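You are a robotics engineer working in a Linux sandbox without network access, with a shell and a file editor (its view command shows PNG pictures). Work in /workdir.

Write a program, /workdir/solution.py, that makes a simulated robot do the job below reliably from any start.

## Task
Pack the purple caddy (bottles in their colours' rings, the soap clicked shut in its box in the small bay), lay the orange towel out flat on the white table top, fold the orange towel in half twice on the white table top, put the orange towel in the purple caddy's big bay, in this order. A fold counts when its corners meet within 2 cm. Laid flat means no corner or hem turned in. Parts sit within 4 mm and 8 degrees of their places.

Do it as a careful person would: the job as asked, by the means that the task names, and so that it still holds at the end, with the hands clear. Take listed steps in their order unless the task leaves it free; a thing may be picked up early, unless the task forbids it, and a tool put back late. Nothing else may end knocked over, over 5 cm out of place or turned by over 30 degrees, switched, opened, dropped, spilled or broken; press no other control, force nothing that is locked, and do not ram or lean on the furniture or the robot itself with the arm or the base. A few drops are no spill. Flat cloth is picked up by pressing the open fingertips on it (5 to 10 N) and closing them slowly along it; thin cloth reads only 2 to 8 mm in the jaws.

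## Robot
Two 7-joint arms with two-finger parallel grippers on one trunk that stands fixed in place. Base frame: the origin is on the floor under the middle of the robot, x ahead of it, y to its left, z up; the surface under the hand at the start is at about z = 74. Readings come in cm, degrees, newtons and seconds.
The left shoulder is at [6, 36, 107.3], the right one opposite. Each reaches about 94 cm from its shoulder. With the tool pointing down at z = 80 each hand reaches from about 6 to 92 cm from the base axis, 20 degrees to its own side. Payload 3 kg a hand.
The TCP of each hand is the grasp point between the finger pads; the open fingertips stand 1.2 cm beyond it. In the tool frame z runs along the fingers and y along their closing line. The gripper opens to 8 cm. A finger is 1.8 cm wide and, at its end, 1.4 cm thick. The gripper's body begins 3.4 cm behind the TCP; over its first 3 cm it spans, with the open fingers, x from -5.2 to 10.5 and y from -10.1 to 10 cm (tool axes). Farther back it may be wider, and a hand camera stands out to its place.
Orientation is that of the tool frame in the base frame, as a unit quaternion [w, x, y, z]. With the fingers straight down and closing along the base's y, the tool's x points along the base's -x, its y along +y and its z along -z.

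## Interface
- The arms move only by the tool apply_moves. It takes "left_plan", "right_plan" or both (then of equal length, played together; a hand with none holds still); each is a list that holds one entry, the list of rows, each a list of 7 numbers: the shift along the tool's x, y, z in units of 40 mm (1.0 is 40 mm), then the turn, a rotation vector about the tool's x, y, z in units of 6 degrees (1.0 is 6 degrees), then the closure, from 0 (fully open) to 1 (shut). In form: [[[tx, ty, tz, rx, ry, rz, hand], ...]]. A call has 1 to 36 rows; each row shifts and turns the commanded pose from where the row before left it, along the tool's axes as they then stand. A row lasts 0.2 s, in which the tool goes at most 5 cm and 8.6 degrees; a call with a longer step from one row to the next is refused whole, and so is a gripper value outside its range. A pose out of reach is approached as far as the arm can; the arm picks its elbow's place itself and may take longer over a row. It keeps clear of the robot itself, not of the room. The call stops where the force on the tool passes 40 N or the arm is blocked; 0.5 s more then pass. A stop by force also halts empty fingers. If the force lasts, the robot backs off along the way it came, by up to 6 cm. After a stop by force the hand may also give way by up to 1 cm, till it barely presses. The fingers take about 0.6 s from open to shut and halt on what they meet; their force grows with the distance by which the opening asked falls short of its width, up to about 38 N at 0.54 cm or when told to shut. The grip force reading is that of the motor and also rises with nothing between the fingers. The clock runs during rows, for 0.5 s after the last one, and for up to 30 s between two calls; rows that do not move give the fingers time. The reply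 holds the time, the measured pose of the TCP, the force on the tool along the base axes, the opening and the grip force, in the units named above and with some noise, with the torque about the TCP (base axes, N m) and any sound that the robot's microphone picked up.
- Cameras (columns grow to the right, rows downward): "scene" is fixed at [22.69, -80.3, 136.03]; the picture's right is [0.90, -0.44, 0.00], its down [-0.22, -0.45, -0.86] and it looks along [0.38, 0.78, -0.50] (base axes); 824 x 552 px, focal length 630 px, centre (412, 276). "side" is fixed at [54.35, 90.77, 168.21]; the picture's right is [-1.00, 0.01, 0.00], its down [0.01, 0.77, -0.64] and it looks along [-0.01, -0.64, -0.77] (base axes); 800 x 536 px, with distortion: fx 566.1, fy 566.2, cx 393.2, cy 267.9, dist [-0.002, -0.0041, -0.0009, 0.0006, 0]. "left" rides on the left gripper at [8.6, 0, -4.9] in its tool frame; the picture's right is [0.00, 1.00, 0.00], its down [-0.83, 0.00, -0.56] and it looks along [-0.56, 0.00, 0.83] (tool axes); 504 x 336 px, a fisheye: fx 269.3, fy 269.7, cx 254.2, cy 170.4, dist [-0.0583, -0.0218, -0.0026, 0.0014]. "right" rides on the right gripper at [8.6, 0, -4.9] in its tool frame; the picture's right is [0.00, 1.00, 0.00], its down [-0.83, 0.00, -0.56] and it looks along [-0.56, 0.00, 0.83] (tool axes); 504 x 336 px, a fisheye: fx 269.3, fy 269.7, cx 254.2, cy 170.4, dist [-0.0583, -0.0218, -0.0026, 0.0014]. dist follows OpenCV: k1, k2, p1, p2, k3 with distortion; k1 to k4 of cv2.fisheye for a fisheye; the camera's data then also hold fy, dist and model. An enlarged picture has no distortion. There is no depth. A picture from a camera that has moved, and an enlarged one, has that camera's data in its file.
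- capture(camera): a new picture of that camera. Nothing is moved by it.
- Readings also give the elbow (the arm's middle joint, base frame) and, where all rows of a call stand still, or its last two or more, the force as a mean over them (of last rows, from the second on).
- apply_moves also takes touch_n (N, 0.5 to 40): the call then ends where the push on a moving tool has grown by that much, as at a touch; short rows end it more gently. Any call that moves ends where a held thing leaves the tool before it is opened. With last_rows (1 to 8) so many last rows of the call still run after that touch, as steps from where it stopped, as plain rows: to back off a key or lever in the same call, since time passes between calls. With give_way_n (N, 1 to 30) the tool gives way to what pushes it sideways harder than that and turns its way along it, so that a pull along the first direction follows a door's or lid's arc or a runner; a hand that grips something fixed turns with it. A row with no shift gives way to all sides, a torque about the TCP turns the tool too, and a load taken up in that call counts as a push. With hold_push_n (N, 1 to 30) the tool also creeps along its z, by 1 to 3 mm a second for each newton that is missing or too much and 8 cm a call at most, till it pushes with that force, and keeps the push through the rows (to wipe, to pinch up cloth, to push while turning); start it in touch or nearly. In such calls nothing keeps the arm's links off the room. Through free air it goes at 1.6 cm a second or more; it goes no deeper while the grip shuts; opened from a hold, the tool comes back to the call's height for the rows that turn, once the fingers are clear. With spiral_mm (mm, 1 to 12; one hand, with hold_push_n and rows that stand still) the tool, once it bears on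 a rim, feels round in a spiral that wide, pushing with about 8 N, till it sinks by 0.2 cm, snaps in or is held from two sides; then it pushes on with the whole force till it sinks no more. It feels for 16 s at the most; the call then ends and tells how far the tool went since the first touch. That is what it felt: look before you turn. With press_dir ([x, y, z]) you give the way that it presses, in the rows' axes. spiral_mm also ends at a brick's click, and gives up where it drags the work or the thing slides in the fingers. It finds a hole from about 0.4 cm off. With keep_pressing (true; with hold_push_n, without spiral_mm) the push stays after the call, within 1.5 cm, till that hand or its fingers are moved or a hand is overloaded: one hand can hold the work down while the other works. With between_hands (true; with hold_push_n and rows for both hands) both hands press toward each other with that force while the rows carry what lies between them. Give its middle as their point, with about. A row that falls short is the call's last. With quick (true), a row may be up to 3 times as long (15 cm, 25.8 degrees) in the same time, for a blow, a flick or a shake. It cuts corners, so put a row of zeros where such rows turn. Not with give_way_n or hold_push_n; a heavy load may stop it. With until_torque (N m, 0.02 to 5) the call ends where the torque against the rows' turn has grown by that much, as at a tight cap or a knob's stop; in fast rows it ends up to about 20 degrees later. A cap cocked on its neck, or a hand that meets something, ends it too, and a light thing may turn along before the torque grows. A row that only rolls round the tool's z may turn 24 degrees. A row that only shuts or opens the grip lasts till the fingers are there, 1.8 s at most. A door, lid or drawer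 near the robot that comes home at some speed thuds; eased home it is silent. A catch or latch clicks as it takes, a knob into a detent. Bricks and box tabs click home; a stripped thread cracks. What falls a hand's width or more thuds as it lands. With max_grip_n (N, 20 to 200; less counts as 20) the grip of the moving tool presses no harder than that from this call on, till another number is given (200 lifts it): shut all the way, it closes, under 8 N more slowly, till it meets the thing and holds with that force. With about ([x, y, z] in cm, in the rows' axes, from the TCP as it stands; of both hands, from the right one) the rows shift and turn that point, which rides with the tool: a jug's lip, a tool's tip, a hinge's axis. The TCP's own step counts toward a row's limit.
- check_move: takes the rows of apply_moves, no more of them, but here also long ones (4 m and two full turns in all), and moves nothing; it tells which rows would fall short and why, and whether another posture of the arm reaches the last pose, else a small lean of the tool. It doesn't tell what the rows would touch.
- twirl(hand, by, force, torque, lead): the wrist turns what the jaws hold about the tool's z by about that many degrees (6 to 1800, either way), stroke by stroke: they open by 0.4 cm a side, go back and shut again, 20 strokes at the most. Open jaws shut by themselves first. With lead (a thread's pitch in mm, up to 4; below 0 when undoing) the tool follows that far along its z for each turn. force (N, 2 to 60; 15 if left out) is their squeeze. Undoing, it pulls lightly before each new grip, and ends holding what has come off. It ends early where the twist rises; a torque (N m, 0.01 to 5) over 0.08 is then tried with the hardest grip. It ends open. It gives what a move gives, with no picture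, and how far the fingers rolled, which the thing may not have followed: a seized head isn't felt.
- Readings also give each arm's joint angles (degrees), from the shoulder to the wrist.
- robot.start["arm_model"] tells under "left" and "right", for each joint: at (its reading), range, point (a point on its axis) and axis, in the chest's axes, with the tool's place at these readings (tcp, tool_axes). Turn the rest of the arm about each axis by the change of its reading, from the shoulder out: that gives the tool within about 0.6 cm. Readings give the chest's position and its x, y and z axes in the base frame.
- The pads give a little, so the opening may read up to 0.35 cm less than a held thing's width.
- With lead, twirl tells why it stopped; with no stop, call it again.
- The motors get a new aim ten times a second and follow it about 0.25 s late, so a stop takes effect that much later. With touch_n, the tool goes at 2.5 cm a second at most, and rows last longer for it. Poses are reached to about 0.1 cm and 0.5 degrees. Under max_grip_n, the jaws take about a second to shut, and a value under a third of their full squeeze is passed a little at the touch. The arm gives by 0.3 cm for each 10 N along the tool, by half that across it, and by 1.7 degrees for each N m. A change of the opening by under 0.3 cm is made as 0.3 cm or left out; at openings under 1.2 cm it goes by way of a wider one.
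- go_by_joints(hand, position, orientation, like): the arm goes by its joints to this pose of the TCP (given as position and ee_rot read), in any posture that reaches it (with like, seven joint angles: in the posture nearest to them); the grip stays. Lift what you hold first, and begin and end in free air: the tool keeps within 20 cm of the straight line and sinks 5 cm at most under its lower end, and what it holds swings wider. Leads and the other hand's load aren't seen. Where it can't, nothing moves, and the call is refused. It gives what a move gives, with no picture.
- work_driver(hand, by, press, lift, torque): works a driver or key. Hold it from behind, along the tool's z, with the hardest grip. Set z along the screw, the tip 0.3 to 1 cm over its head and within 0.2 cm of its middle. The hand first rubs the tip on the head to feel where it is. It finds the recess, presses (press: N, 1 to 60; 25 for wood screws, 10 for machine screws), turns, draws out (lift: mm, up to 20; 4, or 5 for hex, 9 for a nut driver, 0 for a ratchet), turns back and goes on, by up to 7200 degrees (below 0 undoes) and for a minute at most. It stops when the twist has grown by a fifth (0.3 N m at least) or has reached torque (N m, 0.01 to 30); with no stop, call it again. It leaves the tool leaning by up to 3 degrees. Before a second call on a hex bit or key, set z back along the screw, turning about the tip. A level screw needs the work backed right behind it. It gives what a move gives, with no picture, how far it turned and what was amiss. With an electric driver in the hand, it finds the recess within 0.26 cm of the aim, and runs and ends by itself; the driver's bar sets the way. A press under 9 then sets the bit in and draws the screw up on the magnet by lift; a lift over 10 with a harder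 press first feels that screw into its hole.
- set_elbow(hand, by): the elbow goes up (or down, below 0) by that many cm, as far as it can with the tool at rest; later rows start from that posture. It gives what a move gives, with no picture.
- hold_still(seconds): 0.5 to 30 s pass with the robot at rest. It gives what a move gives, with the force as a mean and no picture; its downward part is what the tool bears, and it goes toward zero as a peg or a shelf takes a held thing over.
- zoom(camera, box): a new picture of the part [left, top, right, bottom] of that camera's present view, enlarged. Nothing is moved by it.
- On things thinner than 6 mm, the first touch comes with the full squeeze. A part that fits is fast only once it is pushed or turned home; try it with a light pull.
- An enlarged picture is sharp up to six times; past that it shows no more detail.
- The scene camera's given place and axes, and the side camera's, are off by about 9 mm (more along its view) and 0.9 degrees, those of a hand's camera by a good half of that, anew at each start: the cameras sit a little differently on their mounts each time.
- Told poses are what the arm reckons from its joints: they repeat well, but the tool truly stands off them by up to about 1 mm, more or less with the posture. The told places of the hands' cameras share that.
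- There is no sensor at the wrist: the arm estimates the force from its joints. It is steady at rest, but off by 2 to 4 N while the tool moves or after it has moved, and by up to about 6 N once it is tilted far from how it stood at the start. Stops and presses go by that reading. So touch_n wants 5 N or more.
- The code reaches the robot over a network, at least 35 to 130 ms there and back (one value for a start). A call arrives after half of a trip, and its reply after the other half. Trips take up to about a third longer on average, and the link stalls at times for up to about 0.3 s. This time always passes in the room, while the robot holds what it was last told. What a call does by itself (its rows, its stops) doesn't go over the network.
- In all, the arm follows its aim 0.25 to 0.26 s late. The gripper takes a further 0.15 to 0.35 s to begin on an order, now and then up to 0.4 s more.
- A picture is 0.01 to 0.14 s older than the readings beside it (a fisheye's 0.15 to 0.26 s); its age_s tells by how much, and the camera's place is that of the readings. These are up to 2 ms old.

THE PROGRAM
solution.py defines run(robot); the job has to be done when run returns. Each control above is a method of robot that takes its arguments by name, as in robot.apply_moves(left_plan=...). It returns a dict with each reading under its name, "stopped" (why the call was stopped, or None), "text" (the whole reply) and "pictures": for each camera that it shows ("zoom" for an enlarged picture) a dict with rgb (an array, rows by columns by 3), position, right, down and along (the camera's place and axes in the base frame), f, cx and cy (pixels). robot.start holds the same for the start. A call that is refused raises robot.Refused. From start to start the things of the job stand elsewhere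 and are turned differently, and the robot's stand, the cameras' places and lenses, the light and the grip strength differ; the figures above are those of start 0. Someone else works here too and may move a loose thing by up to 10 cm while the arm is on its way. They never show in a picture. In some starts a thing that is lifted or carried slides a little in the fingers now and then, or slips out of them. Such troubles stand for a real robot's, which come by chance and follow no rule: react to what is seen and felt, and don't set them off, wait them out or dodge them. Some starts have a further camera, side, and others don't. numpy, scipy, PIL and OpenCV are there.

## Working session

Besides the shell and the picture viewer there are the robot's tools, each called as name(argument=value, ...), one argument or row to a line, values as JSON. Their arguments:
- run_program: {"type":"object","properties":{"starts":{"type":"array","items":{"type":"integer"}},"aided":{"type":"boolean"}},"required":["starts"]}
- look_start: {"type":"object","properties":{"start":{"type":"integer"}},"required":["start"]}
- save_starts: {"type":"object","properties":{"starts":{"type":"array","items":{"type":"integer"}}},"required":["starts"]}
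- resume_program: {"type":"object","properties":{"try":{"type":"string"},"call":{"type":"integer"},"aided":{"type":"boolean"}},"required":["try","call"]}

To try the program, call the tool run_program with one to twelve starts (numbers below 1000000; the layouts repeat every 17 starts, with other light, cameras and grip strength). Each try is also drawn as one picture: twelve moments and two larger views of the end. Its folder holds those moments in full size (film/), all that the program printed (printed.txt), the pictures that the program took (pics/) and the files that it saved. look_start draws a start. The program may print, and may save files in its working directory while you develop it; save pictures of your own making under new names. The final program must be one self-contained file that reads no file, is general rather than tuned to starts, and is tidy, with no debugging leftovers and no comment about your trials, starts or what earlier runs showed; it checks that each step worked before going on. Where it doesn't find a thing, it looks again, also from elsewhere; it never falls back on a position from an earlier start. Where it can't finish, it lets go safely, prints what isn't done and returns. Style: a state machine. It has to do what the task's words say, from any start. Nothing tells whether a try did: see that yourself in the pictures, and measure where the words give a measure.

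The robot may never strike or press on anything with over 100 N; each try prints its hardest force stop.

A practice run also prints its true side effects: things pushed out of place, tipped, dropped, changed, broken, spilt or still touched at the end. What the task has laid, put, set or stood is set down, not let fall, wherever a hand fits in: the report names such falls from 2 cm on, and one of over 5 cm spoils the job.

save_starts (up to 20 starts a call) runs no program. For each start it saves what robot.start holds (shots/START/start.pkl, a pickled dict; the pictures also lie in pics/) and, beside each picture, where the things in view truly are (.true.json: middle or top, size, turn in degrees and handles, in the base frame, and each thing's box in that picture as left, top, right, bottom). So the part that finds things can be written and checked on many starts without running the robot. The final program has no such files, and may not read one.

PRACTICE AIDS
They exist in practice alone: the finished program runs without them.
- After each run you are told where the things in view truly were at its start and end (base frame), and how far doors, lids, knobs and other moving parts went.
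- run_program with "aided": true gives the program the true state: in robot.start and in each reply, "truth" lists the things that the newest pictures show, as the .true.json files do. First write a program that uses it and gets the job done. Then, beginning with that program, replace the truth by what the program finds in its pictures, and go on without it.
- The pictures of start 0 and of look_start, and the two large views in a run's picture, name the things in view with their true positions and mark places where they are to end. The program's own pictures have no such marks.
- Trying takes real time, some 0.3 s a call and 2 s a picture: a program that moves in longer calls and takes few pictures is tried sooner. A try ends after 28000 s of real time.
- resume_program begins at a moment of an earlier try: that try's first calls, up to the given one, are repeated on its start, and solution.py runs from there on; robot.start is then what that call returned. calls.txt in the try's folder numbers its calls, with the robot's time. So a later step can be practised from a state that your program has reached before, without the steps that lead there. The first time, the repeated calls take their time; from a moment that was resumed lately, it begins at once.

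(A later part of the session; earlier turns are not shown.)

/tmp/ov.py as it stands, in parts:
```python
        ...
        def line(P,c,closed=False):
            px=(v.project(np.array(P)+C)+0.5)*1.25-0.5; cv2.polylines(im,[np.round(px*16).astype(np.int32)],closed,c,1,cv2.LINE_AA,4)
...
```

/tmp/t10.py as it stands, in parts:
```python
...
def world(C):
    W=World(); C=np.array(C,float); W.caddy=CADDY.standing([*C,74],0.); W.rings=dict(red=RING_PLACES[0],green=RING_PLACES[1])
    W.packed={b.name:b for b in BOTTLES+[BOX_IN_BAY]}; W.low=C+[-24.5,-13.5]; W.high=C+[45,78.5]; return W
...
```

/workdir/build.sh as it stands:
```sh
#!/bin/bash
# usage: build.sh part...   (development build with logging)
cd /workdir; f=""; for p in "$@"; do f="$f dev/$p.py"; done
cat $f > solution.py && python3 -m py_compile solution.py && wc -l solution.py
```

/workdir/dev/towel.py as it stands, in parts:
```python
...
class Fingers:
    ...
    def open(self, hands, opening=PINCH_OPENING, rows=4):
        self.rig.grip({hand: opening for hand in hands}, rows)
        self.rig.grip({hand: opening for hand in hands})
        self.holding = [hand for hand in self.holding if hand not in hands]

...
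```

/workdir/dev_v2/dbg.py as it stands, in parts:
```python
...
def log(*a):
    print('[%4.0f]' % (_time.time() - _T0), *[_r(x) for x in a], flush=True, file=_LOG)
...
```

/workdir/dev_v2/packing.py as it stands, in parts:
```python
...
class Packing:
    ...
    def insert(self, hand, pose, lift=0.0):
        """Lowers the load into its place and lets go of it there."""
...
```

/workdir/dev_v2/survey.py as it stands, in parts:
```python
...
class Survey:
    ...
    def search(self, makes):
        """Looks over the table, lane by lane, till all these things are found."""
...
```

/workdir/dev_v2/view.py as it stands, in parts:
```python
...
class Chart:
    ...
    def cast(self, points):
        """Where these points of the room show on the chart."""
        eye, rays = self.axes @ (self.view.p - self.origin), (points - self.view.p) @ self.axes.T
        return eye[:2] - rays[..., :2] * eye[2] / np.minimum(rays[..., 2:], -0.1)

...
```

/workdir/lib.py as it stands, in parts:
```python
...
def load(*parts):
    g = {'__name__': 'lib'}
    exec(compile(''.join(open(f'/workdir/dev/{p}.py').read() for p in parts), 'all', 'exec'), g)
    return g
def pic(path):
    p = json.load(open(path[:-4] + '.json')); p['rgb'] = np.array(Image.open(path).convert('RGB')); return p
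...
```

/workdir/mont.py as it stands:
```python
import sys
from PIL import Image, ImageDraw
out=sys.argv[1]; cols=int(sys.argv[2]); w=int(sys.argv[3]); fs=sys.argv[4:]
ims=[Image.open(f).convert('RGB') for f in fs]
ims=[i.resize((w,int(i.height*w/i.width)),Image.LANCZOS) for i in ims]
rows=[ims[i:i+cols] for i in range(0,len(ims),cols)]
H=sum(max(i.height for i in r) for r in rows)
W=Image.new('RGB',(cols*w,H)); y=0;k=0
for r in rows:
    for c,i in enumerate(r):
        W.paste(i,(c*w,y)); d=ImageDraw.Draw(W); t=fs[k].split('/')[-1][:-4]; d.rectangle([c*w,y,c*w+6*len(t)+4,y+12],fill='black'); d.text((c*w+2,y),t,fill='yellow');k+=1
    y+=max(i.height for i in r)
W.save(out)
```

```bash
cd /workdir; cat dev/x_stow2.py dev/x_cycle.py dev/x_setup.py; ls runs/071_start67/ runs/071_start67/film; python3 - <<'E'
import glob,cv2,numpy as np
ims=[]
for s in (63,64,65,67,68,70,71,72,76):
    f=sorted(glob.glob(f'runs/071_start{s}/pics/*_right.png'),key=lambda f:int(f.split('/')[-1].split('_')[0]))[-1]
    im=cv2.imread(f)[70:230,170:340]
    im=cv2.resize(im,None,fx=3,fy=3,interpolation=cv2.INTER_CUBIC); cv2.putText(im,str(s),(3,20),0,0.7,(0,0,255),2); ims.append(im)
cv2.imwrite('/tmp/m.png',np.vstack([np.hstack(ims[k:k+3]) for k in range(0,9,3)]))
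E
```

```text
def spread(t):
    return max(norm((a - b)[:2]) for a in t for b in t)

def run(robot):
    V = variant()
    job = setup(robot, V.get('world', '041_start10')); rig, sp, f, fo = job.rig, job.spreading, job.fingers, job.folding
    f.holding = []; rig.opening['left'] = 8.0
    if V.get('fold'):
        fo.second(f.look('left', CLOTH_Z + 0.5).sheet())
    sheet = f.overview(CLOTH_Z + 1.0).sheet()
    t0 = corners_of(rig)
    bay = job.world.caddy.place(BIG_BAY)
    if V.get('see'):
        carry = f.carry
        def seen(stations, step):
            if step > 1.2: return carry(stations, step)
            for s in stations: carry([s], step); peek(rig, bay + [0, 0, 4], 'lay', 20.)
        f.carry = seen
    fo.stow(sheet)
    peek(rig, bay + [0, 0, 2], 'end', 20.)
    fo.check_stowed()
    r = truth(rig)['orange towel']; t = np.array(r['own_corners'])
    log('cycle', spread(t0), spread(t), r.get('lies_open'), r['top_z'], t - at(t.mean(axis=0), 74.5), t.mean(axis=0) - bay)

def spread(t):
    return max(norm((a - b)[:2]) for a in t for b in t)

def run(robot):
    V = variant()
    job = setup(robot, V.get('world', '041_start10')); rig, sp, f, fo = job.rig, job.spreading, job.fingers, job.folding
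    hand, out = 'right', []; f.holding = []; rig.opening['left'] = 8.0
    f.travel({"left": f.aside("left")})
    for k in range(V.get('n', 2)):
        f.travel({hand: f.lookout(hand)})
        sheet = f.look(hand, CLOTH_Z + 1.0).sheet()
        u, v = sheet.left, sheet.ahead
        t0 = corners_of(rig)
        pose = Pose(at(sheet.near('right') + V['a'] * u + V['b'] * v, TOUCH_Z), heading(u) + V['spin'])
        f.travel({hand: pose.at_height(FREE_Z)})
        lean = V.get('lean', [0, 0]); 
        f.pinch({hand: replace(pose, lean=lean[0] * u + lean[1] * v)}, V.get('W', 8.0), V.get('sink', 0.25))
        jaws = rig.width(hand)
        see = (lambda tag: peek(rig, at(pose.p[:2] + (11.6 - V['a']) * u, (rig.aim[hand].p[2] + 72) / 2), tag, 20.0)) if V.get('see') and k == 0 else (lambda tag: None)
        see('pinched')
        path = [Pose(at(pose.p[:2] + du * u + dv * v, TABLE_Z + z), pose.yaw) for du, dv, z in V['path']]
        f.carry([{hand: path[0]}], 1.5); rig.wait(1.0); see('lifted')
        f.carry([{hand: q} for q in path[1:-1]], 1.0)
        rig.move({hand: path[-1]}, 0.4, touch_n=V.get('touch', 6.0))
        st(rig, 'down', [hand]); see('down')
        t1 = corners_of(rig)
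        if V.get('up'): rig.go({hand: rig.aim[hand].raised(V['up'])})
        f.open([hand], V.get('W', 8.0), V.get('rows', 4))
        if V.get('sweep'):
            q = rig.aim[hand]; rig.go({hand: [q.moved(at(du * u + dv * v, z)) for du, dv, z in V['sweep']]}, 0.4)
        f.lift_off([hand]); see('end')
        r = truth(rig)['orange towel']; t = np.array(r['own_corners'])
        out.append([jaws, spread(t0), spread(t1), spread(t), r.get('lies_open'), r['top_z']])
        log('cycle', out[-1], t - at(t.mean(axis=0), 74))
        if spread(t) > 4: break
    log('RESULT', V, out)

def setup(robot, folder):
    job = Job(robot); rig, world = job.rig, job.world
    rig.mounts, world.low, world.high, p, yaw, world.rings = _pickle.load(open(f'/workdir/runs/{folder}/world.pkl', 'rb'))
    world.caddy = CADDY.standing(p, yaw); world.loose = {}; world.towel = []
    job.surveyed = job.clicked = job.packed = True
    job.fingers.holding = [h for h in HANDS if rig.opening[h] == 0.0]
    return job

import json as _json
def corners_of(rig, cam='scene'):
    return np.array(truth(rig, cam)['orange towel']['own_corners'])
_Z = [0]
def peek(rig, p, tag, size=16.0):
    v = View(rig.robot.start['pictures']['scene'] if 'scene' in rig.robot.start['pictures'] else rig.robot.capture(camera='scene')['pictures']['scene'])
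    px, _ = v.project(np.array(p)); r = size * v.focal[0] / norm(v.p - p)
    z = rig.robot.zoom(camera='scene', box=[int(px[0] - r), int(px[1] - r * .7), int(px[0] + r), int(px[1] + r * .7)])
    _Z[0] += 1
    cv2.imwrite('z%02d.png' % _Z[0], z['pictures']['zoom']['rgb'][..., ::-1])
    t = [t for t in z['truth'] if t['name'] == 'orange towel'][0]['own_corners']
    log(tag, rig.pose('left').p, t)

def variant():
    todo = _json.load(open('/workdir/variants.json'))
    _json.dump(todo[1:], open('/workdir/variants.json', 'w'))
    log('VARIANT', todo[0])
    return todo[0]

runs/071_start67/:
calls.txt
film
film.png
log.txt
pics
printed.txt
solution.py
t01_over.png
t02_over.png
t03_close.png
t04_close.png
t05_over.png
t06_over.png
t07_close.png
t08_close.png
t09_close.png
t10_over.png
t11_close.png
t12_over.png
t13_close.png
t14_close.png
t15_over.png
t16_close.png
t17_over.png
t18_over.png
t19_close.png
t20_close.png
t21_close.png
t22_close.png
t23_over.png
t24_over.png
t25_close.png
t26_close.png
t27_close.png
t28_close.png
t29_over.png
t30_over.png
t31_close.png
t32_close.png
t33_close.png
t34_close.png
t35_over.png
t36_over.png
t37_close.png
t38_close.png
t39_over.png
t40_over.png
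t41_close.png
t42_close.png
t43_close.png
t44_close.png
t45_over.png
t46_over.png
t47_close.png
t48_close.png
t49_close.png
t50_close.png
t51_over.png
t52_over.png
t53_close.png
t54_close.png
t55_over.png
t56_over.png
t57_close.png
t58_over.png
world.pkl

runs/071_start67/film:
00_0s.png
01_44s.png
02_87s.png
03_130s.png
04_195s.png
05_276s.png
06_385s.png
07_541s.png
08_759s.png
09_889s.png
10_1042s.png
11_1215s.png
```

View /tmp/m.png

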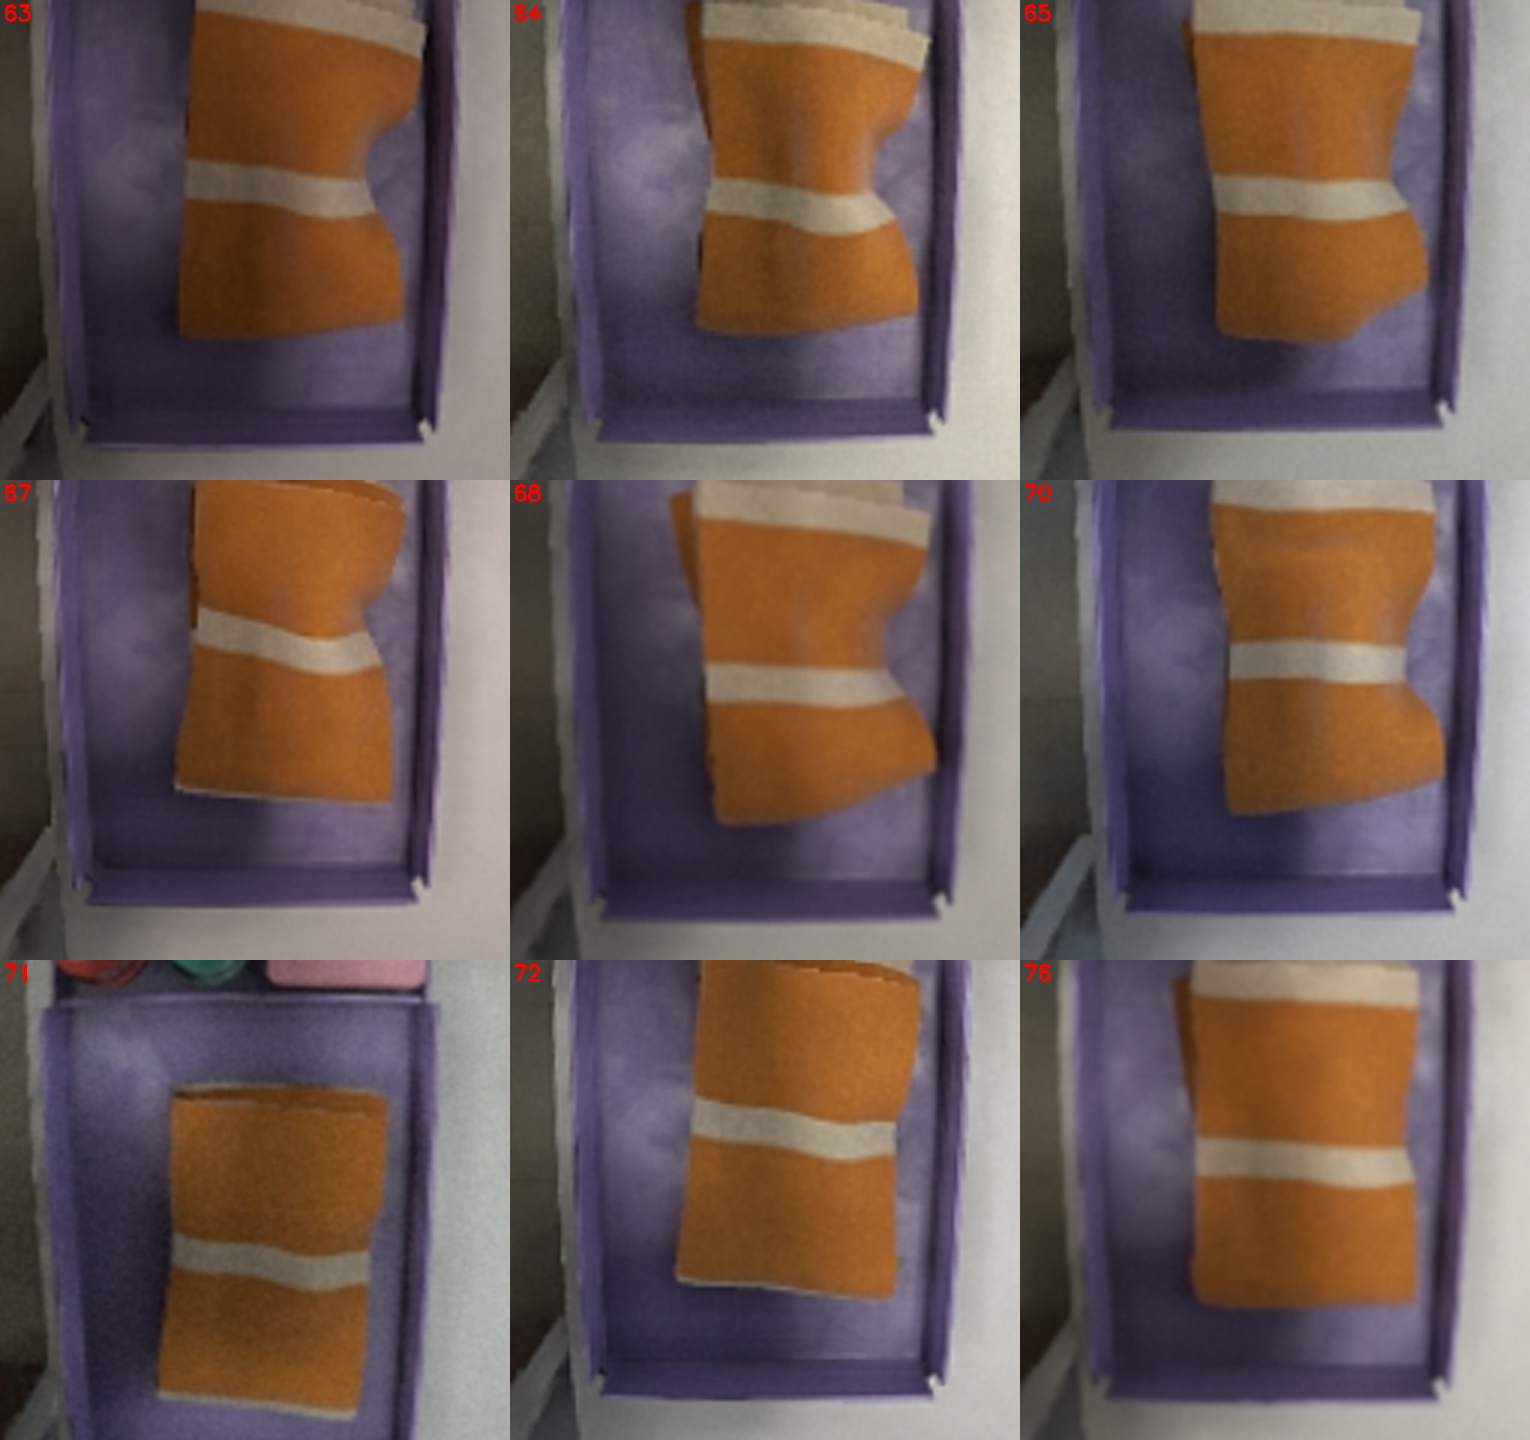

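```bash
cd /workdir; for r in 020 021 022 061 062 063 064 065 066 067 068 069; do for f in runs/${r}_*/log.txt; do echo "$f"; grep -h "RESULT" $f | cut -c8-520; done; done; grep -n "def hand_points" -A22 dev/plan.py; grep -n "BIG_BAY\|CADDY_PARTS" -A3 dev/things.py | head -40
```

```text
runs/020_*/log.txt
runs/021_*/log.txt
runs/022_*/log.txt
runs/061_start10/log.txt
runs/062_start10/log.txt
runs/063_start10/log.txt
runs/064_start10/log.txt
RESULT {'a': 9.5, 'b': 4.8, 'spin': 0, 'see': 1, 'path': [[0, 4, 18], [0, 4, 11], [0, 2.5, 8], [0, 0.5, 5.5], [0, 0, 3]]} [[1.64, 1.3, 2.1, 3.01, 0.22, 79.5], [1.76, 3.01, 2.24, 2.8, 0.22, 79.7]]
runs/065_start10/log.txt
RESULT {'a': 9.5, 'b': 3.2, 'spin': 0, 'see': 1, 'sink': 0.6, 'path': [[0, 5, 20], [0, 5, 12], [0, 3, 8.5], [0, 0.5, 5.5], [0, 0, 3]]} [[1.72, 1.3, 2.61, 2.36, 0.25, 78.2], [1.48, 2.36, 2.21, 2.33, 0.25, 78.4]]
runs/066_start10/log.txt
RESULT {'a': 9.5, 'b': 3.2, 'spin': 0, 'see': 1, 'sink': 0.6, 'n': 3, 'path': [[0, 11, 20], [0, 11, 11.5], [0, 8, 10.3], [0, 0.5, 5.5], [0, 0, 3]]} [[1.33, 1.3, 1.35, 2.21, 0.26, 77.7], [1.36, 2.21, 2.84, 2.25, 0.27, 77.6], [1.52, 2.25, 1.61, 1.97, 0.25, 77.6]]
runs/067_start10/log.txt
RESULT {'a': 11.5, 'b': 2.5, 'spin': 0, 'see': 1, 'sink': 0.6, 'n': 3, 'path': [[0, 11, 20], [0, 11, 12], [0, 8, 10.8], [0, 0.5, 5.5], [0, 0, 3]]} [[1.01, 1.3, 6.19, 6.97, 0.25, 78.6]]
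runs/068_start10/log.txt
RESULT {'a': 11.5, 'b': 4.3, 'spin': 0, 'see': 1, 'n': 3, 'path': [[0, 11, 20], [0, 11, 11.5], [0, 8, 10.3], [0, 0.5, 5.5], [0, 0, 3]]} [[1.95, 1.3, 1.34, 1.56, 0.25, 78.3], [1.79, 1.56, 1.55, 1.7, 0.26, 78.1], [1.72, 1.7, 1.71, 1.58, 0.26, 77.7]]
runs/069_start10/log.txt
RESULT {'a': 8, 'b': 4.3, 'spin': 0, 'see': 1, 'n': 3, 'path': [[3, 11, 22], [3, 11, 12], [2, 8, 10.8], [0, 0.5, 5.5], [0, 0, 3]]} [[1.25, 1.3, 9.2, 11.4, 0.26, 79.1]]
14:def hand_points(pose, opening):
15-    """Points over the hand and the wrist."""
16-    fingers = [lattice([-0.9, 0.9], [side * (opening / 2 + y) for side in (-1, 1) for y in (0.0, thick)], [z])
17-               for z, thick in ((TIP, 1.4), (-1.0, 2.0), (-3.0, 3.0))]
18-    return np.vstack([HAND_BODY] + fingers) @ pose.R.T + pose.p
19-
20-
21-class Obstacles:
22-    """Upright prisms round the given clouds of points, the table under them and the room to its left."""
23-
24-    def __init__(self, clouds, left_edge):
25-        self.extents = np.array([(cloud[:, :2] @ BEARINGS).max(axis=0) for cloud in clouds])
26-        self.tops = np.array([cloud[:, 2].max() for cloud in clouds])
27-        self.left_edge = left_edge
28-
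29-    def beside(self, points):
30-        """How far each point is from each prism, as seen from above."""
31-        return ((points[:, :2] @ BEARINGS)[:, None] - self.extents).max(axis=2)
32-
33-    def ground(self, points, radius):
34-        """The greatest height of anything within that radius of each point."""
35-        return np.where(self.beside(points) < radius, self.tops, TABLE_Z).max(axis=1)
36-
97:CADDY_PARTS = [solid((3.14, -20.0, -12.75, 11.5, 1.0)), solid((0.5, -12.75, 20.0, 11.5, 1.0)),
98-               solid((5.8, 19.4, 19.8, 11.5, 0.05))] + [
99-    solid((5.8, -12.75, 19.8, 0.2, 0.05)) + [0.0, y, 0.0] for y in (-11.35, 11.35)]
100-RING_RADIUS, RING_HEIGHT = 2.3, 2.35
--
103:SMALL_BAY, BIG_BAY = np.array([-16.4, 6.25, 0.5]), np.array([3.4, 0.0, 0.5])
104:BIG_BAY_SIZE = np.array([32.4, 22.2])
105-
106-ANY_WAY = np.diag([1.0, 1.0, 1.0, 10.0, 10.0, 10.0])
107-ON_TABLE = ANY_WAY[:, [0, 1, 5]]         # the ways that a standing thing movesgrep: runs/020_*/log.txt: No such file or directory
grep: runs/021_*/log.txt: No such file or directory
grep: runs/022_*/log.txt: No such file or directory
```

```bash
cd /workdir; cat > variants.json <<'E'
[{"a":2.5,"b":6.8,"spin":90,"lean":[8,0],"W":6.5,"sink":0.6,"see":1,"n":2,"path":[[21,0,28],[21,0,23],[18,0,21.5],[1.5,0,6.0],[0,0,3]]},
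 {"a":2.5,"b":3.5,"spin":90,"lean":[8,0],"W":6.5,"sink":0.6,"see":1,"n":2,"path":[[21,3,28],[21,3,23],[18,3,21.5],[1.5,0,6.0],[0,0,3]]},
 {"a":5.0,"b":5.5,"spin":90,"W":8,"sink":0.25,"see":1,"n":2,"path":[[19,0,26],[19,0,21],[16,0,19.5],[1.5,0,6.0],[0,0,3]]}]
E
./build.sh core view things plan world hands survey packing cloth towel dbg job x_setup x_cycle; cat cy.sh
```

```text
2442 solution.py
#!/bin/bash
f=""; for r in "$@"; do sed -E 's/ J\[[^]]*\]//g; s/, /,/g' runs/${r}_start*/log.txt | grep "cycle\|VARI" | cut -c8-230; f="$f $(ls runs/${r}_start*/z*.png 2>/dev/null)"; done; rm -f /tmp/m.png; python3 mont.py /tmp/m.png 4 400 $f
```

resume_program(
  try="059_start10",
  call=352,
  aided=true,
)

```text
start 10: the program ran to its end; ended at 791 s after 46 calls; force stops 0; side effects: none; picture: runs/072_start10/film.png
truly, at the start (base frame, cm): soap box middle [36.3, 16.4, 75.8], turned 89.0 degrees; soap bar middle [48.9, 10.4, 75.7], turned -120.0 degrees; shampoo bottle middle [27.6, 19.6, 79.5], turned 165.0 degrees; rinse bottle middle [61.0, 9.2, 79.5], turned -73.0 degrees; soap box lid middle [33.1, 4.7, 75.3], turned -167.0 degrees; orange towel middle [50.8, -20.5, 76.6], its own corners [[43.9, -11.3, 74.8], [51.8, -19.5, 74.3], [60.9, -31.7, 74.3], [45.8, -13.0, 78.8]], 22% lying open; white table top top [58.5, -17.5, 74.0], turned -90.0 degrees; purple caddy's big bay top [51.4, -50.0, 74.5], turned -90.0 degrees; bath caddy middle [48.0, -50.0, 76.9], turned -90.0 degrees; floor fan vanes middle [58.8, 51.9, 99.0], turned to 0.0 degrees (shut 0.0, open 180.0)
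truly, at the end (base frame, cm): soap box middle [31.6, -43.8, 76.3], turned -90.0 degrees; shampoo bottle middle [31.7, -51.7, 80.0], turned 156.0 degrees; rinse bottle middle [31.5, -58.2, 80.0], turned -152.0 degrees; soap box lid middle [31.6, -43.8, 78.9], turned 90.0 degrees; orange towel middle [54.4, -20.0, 75.2], its own corners [[49.7, -32.3, 75.4], [49.1, -30.2, 76.0], [49.2, -31.1, 74.3], [49.1, -31.5, 75.0]], 26% lying open; white table top top [58.5, -17.5, 74.0], turned -90.0 degrees; purple caddy's big bay top [51.4, -50.0, 74.5], turned -90.0 degrees; floor fan vanes middle [58.8, 51.9, 99.0], turned to 0.0 degrees (shut 0.0, open 180.0); bath caddy middle [48.0, -50.0, 76.9], turned -90.0 degrees
truly, parts that move: floor fan vanes turns from 0 (shut) to 180 (open) degrees: 0 at the start, 0 to 0 on the way, 0 at the end
```

resume_program(
  try="059_start10",
  call=352,
  aided=true,
)

```text
start 10: the program ran to its end; ended at 783 s after 47 calls; force stops 0; side effects: none; picture: runs/073_start10/film.png
truly, at the start (base frame, cm): soap box middle [36.3, 16.4, 75.8], turned 89.0 degrees; soap bar middle [48.9, 10.4, 75.7], turned -120.0 degrees; shampoo bottle middle [27.6, 19.6, 79.5], turned 165.0 degrees; rinse bottle middle [61.0, 9.2, 79.5], turned -73.0 degrees; soap box lid middle [33.1, 4.7, 75.3], turned -167.0 degrees; orange towel middle [50.8, -20.5, 76.6], its own corners [[43.9, -11.3, 74.8], [51.8, -19.5, 74.3], [60.9, -31.7, 74.3], [45.8, -13.0, 78.8]], 22% lying open; white table top top [58.5, -17.5, 74.0], turned -90.0 degrees; purple caddy's big bay top [51.4, -50.0, 74.5], turned -90.0 degrees; bath caddy middle [48.0, -50.0, 76.9], turned -90.0 degrees; floor fan vanes middle [58.8, 51.9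, 99.0], turned to 0.0 degrees (shut 0.0, open 180.0)
truly, at the end (base frame, cm): soap box middle [31.6, -43.8, 76.3], turned -90.0 degrees; shampoo bottle middle [31.7, -51.7, 80.0], turned 156.0 degrees; rinse bottle middle [31.5, -58.2, 80.0], turned -152.0 degrees; soap box lid middle [31.6, -43.8, 78.9], turned 90.0 degrees; orange towel middle [51.9, -16.9, 75.2], its own corners [[49.8, -29.6, 75.0], [49.8, -27.7, 76.6], [48.5, -27.5, 74.5], [49.7, -29.3, 74.5]], 27% lying open; white table top top [58.5, -17.5, 74.0], turned -90.0 degrees; purple caddy's big bay top [51.4, -50.0, 74.5], turned -90.0 degrees; floor fan vanes middle [58.8, 51.9, 99.0], turned to 0.0 degrees (shut 0.0, open 180.0); bath caddy middle [48.0, -50.0, 76.9], turned -90.0 degrees
truly, parts that move: floor fan vanes turns from 0 (shut) to 180 (open) degrees: 0 at the start, 0 to 0 on the way, 0 at the end
```

resume_program(
  try="059_start10",
  call=352,
  aided=true,
)

```text
start 10: the program ran to its end; ended at 737 s after 27 calls; force stops 0; side effects: none; picture: runs/074_start10/film.png
truly, at the start (base frame, cm): soap box middle [36.3, 16.4, 75.8], turned 89.0 degrees; soap bar middle [48.9, 10.4, 75.7], turned -120.0 degrees; shampoo bottle middle [27.6, 19.6, 79.5], turned 165.0 degrees; rinse bottle middle [61.0, 9.2, 79.5], turned -73.0 degrees; soap box lid middle [33.1, 4.7, 75.3], turned -167.0 degrees; orange towel middle [50.8, -20.5, 76.6], its own corners [[43.9, -11.3, 74.8], [51.8, -19.5, 74.3], [60.9, -31.7, 74.3], [45.8, -13.0, 78.8]], 22% lying open; white table top top [58.5, -17.5, 74.0], turned -90.0 degrees; purple caddy's big bay top [51.4, -50.0, 74.5], turned -90.0 degrees; bath caddy middle [48.0, -50.0, 76.9],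 turned -90.0 degrees; floor fan vanes middle [58.8, 51.9, 99.0], turned to 0.0 degrees (shut 0.0, open 180.0)
truly, at the end (base frame, cm): soap box middle [31.6, -43.8, 76.3], turned -90.0 degrees; shampoo bottle middle [31.7, -51.7, 80.0], turned 156.0 degrees; rinse bottle middle [31.5, -58.2, 80.0], turned -152.0 degrees; soap box lid middle [31.6, -43.8, 78.9], turned 90.0 degrees; orange towel middle [53.5, -13.2, 75.6], its own corners [[49.1, -26.1, 74.3], [49.5, -25.4, 75.4], [59.5, -4.5, 74.3], [49.0, -21.6, 74.3]], 26% lying open; white table top top [58.5, -17.5, 74.0], turned -90.0 degrees; purple caddy's big bay top [51.4, -50.0, 74.5], turned -90.0 degrees; floor fan vanes middle [58.8, 51.9, 99.0], turned to 0.0 degrees (shut 0.0, open 180.0); bath caddy middle [48.0, -50.0, 76.9], turned -90.0 degrees
truly, parts that move: floor fan vanes turns from 0 (shut) to 180 (open) degrees: 0 at the start, 0 to 0 on the way, 0 at the end
```

```bash
cd /workdir; ./cy.sh 072 073 074; grep -h "pinched\|lifted\|down\|end" runs/07[23]_start10/log.txt | sed -E 's/ J\[[^]]*\]//g; s/, /,/g' | cut -c8-200
```

```text
VARIANT {'a': 2.5,'b': 6.8,'spin': 90,'lean': [8,0],'W': 6.5,'sink': 0.6,'see': 1,'n': 2,'path': [[21,0,28],[21,0,23],[18,0,21.5],[1.5,0,6.0],[0,0,3]]}
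cycle [1.48,1.3,3.14,2.04,0.26,78.3] [[0.2,-0.98,1.4],[-0.2,1.02,2.3],[0.0,0.32,0.3],[0.0,-0.38,0.8]]
cycle [1.52,2.04,3.27,2.18,0.26,77.9] [[0.43,-1.02,1.4],[-0.17,1.07,2.0],[-0.07,0.17,0.3],[-0.17,-0.23,1.0]]
VARIANT {'a': 2.5,'b': 3.5,'spin': 90,'lean': [8,0],'W': 6.5,'sink': 0.6,'see': 1,'n': 2,'path': [[21,3,28],[21,3,23],[18,3,21.5],[1.5,0,6.0],[0,0,3]]}
cycle [1.48,1.3,2.19,2.02,0.26,78.2] [[0.48,-1.02,1.0],[0.17,0.98,2.3],[-0.52,0.57,0.3],[-0.12,-0.52,0.8]]
cycle [1.25,2.02,1.2,2.47,0.27,78.0] [[0.35,-1.08,1.0],[0.35,0.82,2.6],[-0.95,1.02,0.5],[0.25,-0.78,0.5]]
VARIANT {'a': 5.0,'b': 5.5,'spin': 90,'W': 8,'sink': 0.25,'see': 1,'n': 2,'path': [[19,0,26],[19,0,21],[16,0,19.5],[1.5,0,6.0],[0,0,3]]}
cycle [1.33,1.3,20.67,23.97,0.26,78.0] [[-2.67,-6.7,0.3],[-2.27,-6.0,1.4],[7.73,14.9,0.3],[-2.77,-2.2,0.3]]
pinched 707.1 r [54.71,-22.36,77.14] F[-0.3,2.4,4.2] w1.48  None
pinched [31.99,42.0,107.98] [[49.9,-26.1,75.8],[48.5,-23.7,79.0],[49.8,-25.3,75.0],[49.3,-25.8,75.9]]
lifted [32.0,41.99,107.98] [[48.8,-5.6,100.9],[47.4,-3.1,103.7],[48.8,-4.9,100.0],[48.2,-5.2,101.0]]
down 723.6 r [54.5,-22.51,77.8] F[1.2,0.6,2.5] w1.4  stopped in row 9 (right hand): the force on the tool changed by as much as was asked; the 
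down [31.98,42.0,107.98] [[50.0,-26.6,76.8],[48.3,-23.9,79.7],[49.9,-26.0,75.9],[49.3,-26.3,76.9]]
end [32.01,41.99,107.98] [[49.2,-29.5,75.4],[48.8,-27.5,76.3],[49.0,-28.2,74.3],[49.0,-28.9,74.8]]
pinched 757.9 r [54.95,-24.79,76.91] F[-0.6,1.2,3.1] w1.52  None
down 773.9 r [54.67,-25.07,77.18] F[1.0,-0.1,5.7] w1.48  None
pinched 706.0 r [51.56,-22.71,76.64] F[0.8,2.1,4.0] w1.48  None
pinched [31.99,41.99,107.99] [[49.3,-24.3,75.2],[50.1,-23.1,79.7],[48.8,-23.0,74.7],[48.7,-24.1,75.5]]
lifted [32.0,41.98,107.99] [[50.8,-3.4,100.9],[51.8,-1.8,105.1],[50.3,-2.2,100.1],[50.1,-3.3,101.1]]
down 722.4 r [51.24,-22.88,77.22] F[1.5,0.9,3.8] w1.36  None
down [31.99,41.99,107.98] [[49.0,-24.6,76.1],[49.9,-22.8,80.4],[48.5,-23.4,75.3],[48.3,-24.4,76.3]]
end [32.0,41.98,107.98] [[49.6,-28.9,75.0],[49.3,-26.9,76.3],[48.6,-27.3,74.3],[49.0,-28.4,74.8]]
pinched 756.3 r [51.85,-24.38,76.72] F[0.1,1.7,2.1] w1.25  None
down 772.4 r [51.42,-24.42,77.11] F[1.1,2.0,4.4] w1.21  None
```

View /tmp/m.png

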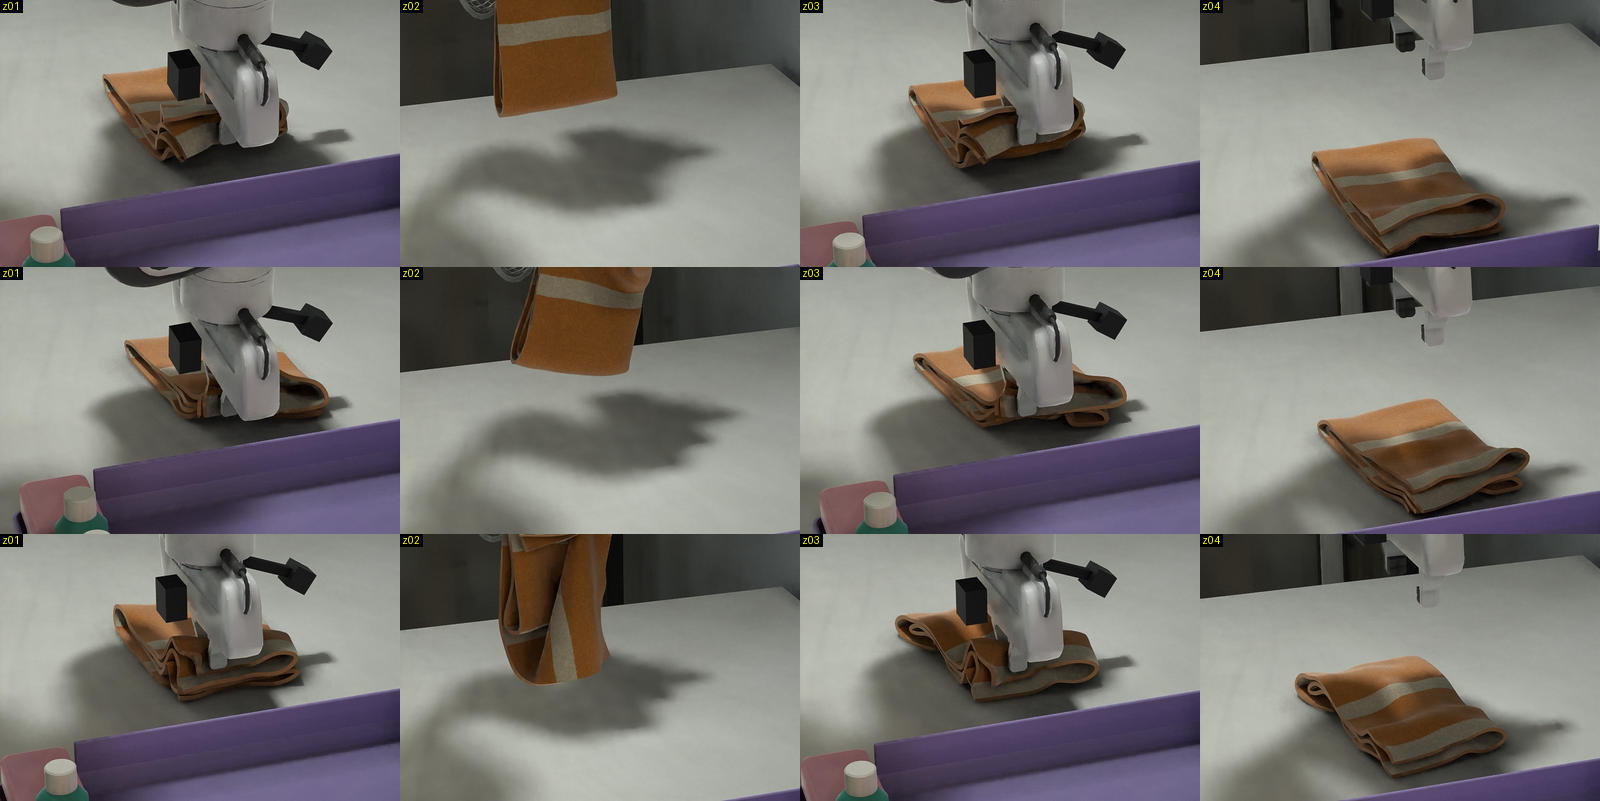

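```bash
cd /workdir; cat lib.py; ls runs/071_start63/pics | tail -12; cat runs/071_start63/pics/$(ls runs/071_start63/pics | tail -2 | head -1); tail -32 runs/071_start63/calls.txt | cut -c1-100
```

```text
import json, glob, pickle, numpy as np
from PIL import Image
def load(*parts):
    g = {'__name__': 'lib'}
    exec(compile(''.join(open(f'/workdir/dev/{p}.py').read() for p in parts), 'all', 'exec'), g)
    return g
def pic(path):
    p = json.load(open(path[:-4] + '.json')); p['rgb'] = np.array(Image.open(path).convert('RGB')); return p
def things(i):
    T = {}
    for f in glob.glob(f'/workdir/shots/{i}/pics/*.true.json'):
        for t in json.load(open(f))['things']: T[t['name']] = t
    return T
477_left.json
477_left.png
485_left.json
485_left.png
500_left.json
500_left.png
502_right.json
502_right.png
507_right.json
507_right.png
525_right.json
525_right.png
{"position": [59.2, -35.27, 125.41], "right": [-0.0027, 1.0, 0.0005], "down": [0.9532, 0.0024, 0.3022], "along": [0.3022, 0.0012, -0.9532], "f": 269.3, "cx": 254.2, "cy": 170.4, "fy": 269.7, "dist": [-0.0583, -0.0218, -0.0026, 0.0014], "model": "fisheye", "age_s": 0.174}442 929.8 s apply_moves
443 932.5 s apply_moves
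444 938.3 s apply_moves
445 940.5 s apply_moves
446 945.7 s apply_moves
447 947.3 s go_by_joints
448 948.4 s hold_still
449 948.5 s capture
450 949.7 s hold_still
451 949.7 s capture
452 953.3 s apply_moves
453 954.8 s go_by_joints
454 959.3 s apply_moves
455 960.4 s hold_still
456 960.5 s capture
457 961.8 s apply_moves
458 964.7 s apply_moves
459 965.5 s apply_moves
460 969.4 s apply_moves
461 970.9 s apply_moves
462 978.6 s apply_moves
463 981.4 s apply_moves
464 983.0 s hold_still
465 987.9 s apply_moves
466 989.9 s apply_moves
467 1002.3 s apply_moves
468 1003.1 s apply_moves
469 1005.2 s apply_moves
470 1009.0 s apply_moves
471 1012.0 s apply_moves
472 1013.1 s hold_still
473 1013.1 s capture
```

```bash
cd /workdir; cat > /tmp/pk.py <<'E'
import sys; sys.path.insert(0,'/workdir')
from lib import *; import cv2,re
g=load('core','view','things','cloth')
ims=[]
for s in (63,64,65,67,68,70,71,72,76):
    fs=sorted(glob.glob(f'runs/071_start{s}/pics/*_[lr]*.png'),key=lambda f:int(f.split('/')[-1].split('_')[0]))
    mounts,low,high,p,yaw,rings=pickle.load(open(f'runs/071_start{s}/world.pkl','rb'))
    L=[l for l in open(f'runs/071_start{s}/log.txt') if '  cloth' in l][-2]
    c=np.array(eval(re.search(r'(\[\[[^N]*?\]\])\]\s*$',L[L.index('TRUE'):])[1]))
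    row=[]
    for f in fs[-4:-1]:
        h='left' if 'left' in f else 'right'
        v=g['View'](pic(f),mounts[h],8.0)
        lo=c.mean(axis=0)[:2]-[3,5]
        ch=g['Chart'](v,lo,lo+[20,31],0.1,np.array([0,0,76.0]))
        im=np.ascontiguousarray((ch.rgb*1.15).clip(0,255).astype(np.uint8))
        for k,q in enumerate(c[np.argsort(c[:,2])]):
            a=((ch.cast(q[None])[0]-lo)/0.1).astype(int); cv2.line(im,(int(a[1]),int(a[0])-12-4*k),(int(a[1]),int(a[0])-8-4*k),[(255,0,0),(0,200,0),(0,160,255),(255,0,255)][k],2)
        row.append(im[::-1,::-1])
    im=np.ascontiguousarray(np.hstack(row)); cv2.putText(im,str(s),(3,20),0,0.7,(255,0,0),2); ims.append(im)
ims.append(ims[0]*0)
cv2.imwrite('/tmp/m.png',np.vstack([np.hstack(ims[k:k+2]) for k in range(0,10,2)])[...,::-1])
E
python3 /tmp/pk.py
```

```text
(no output)
```

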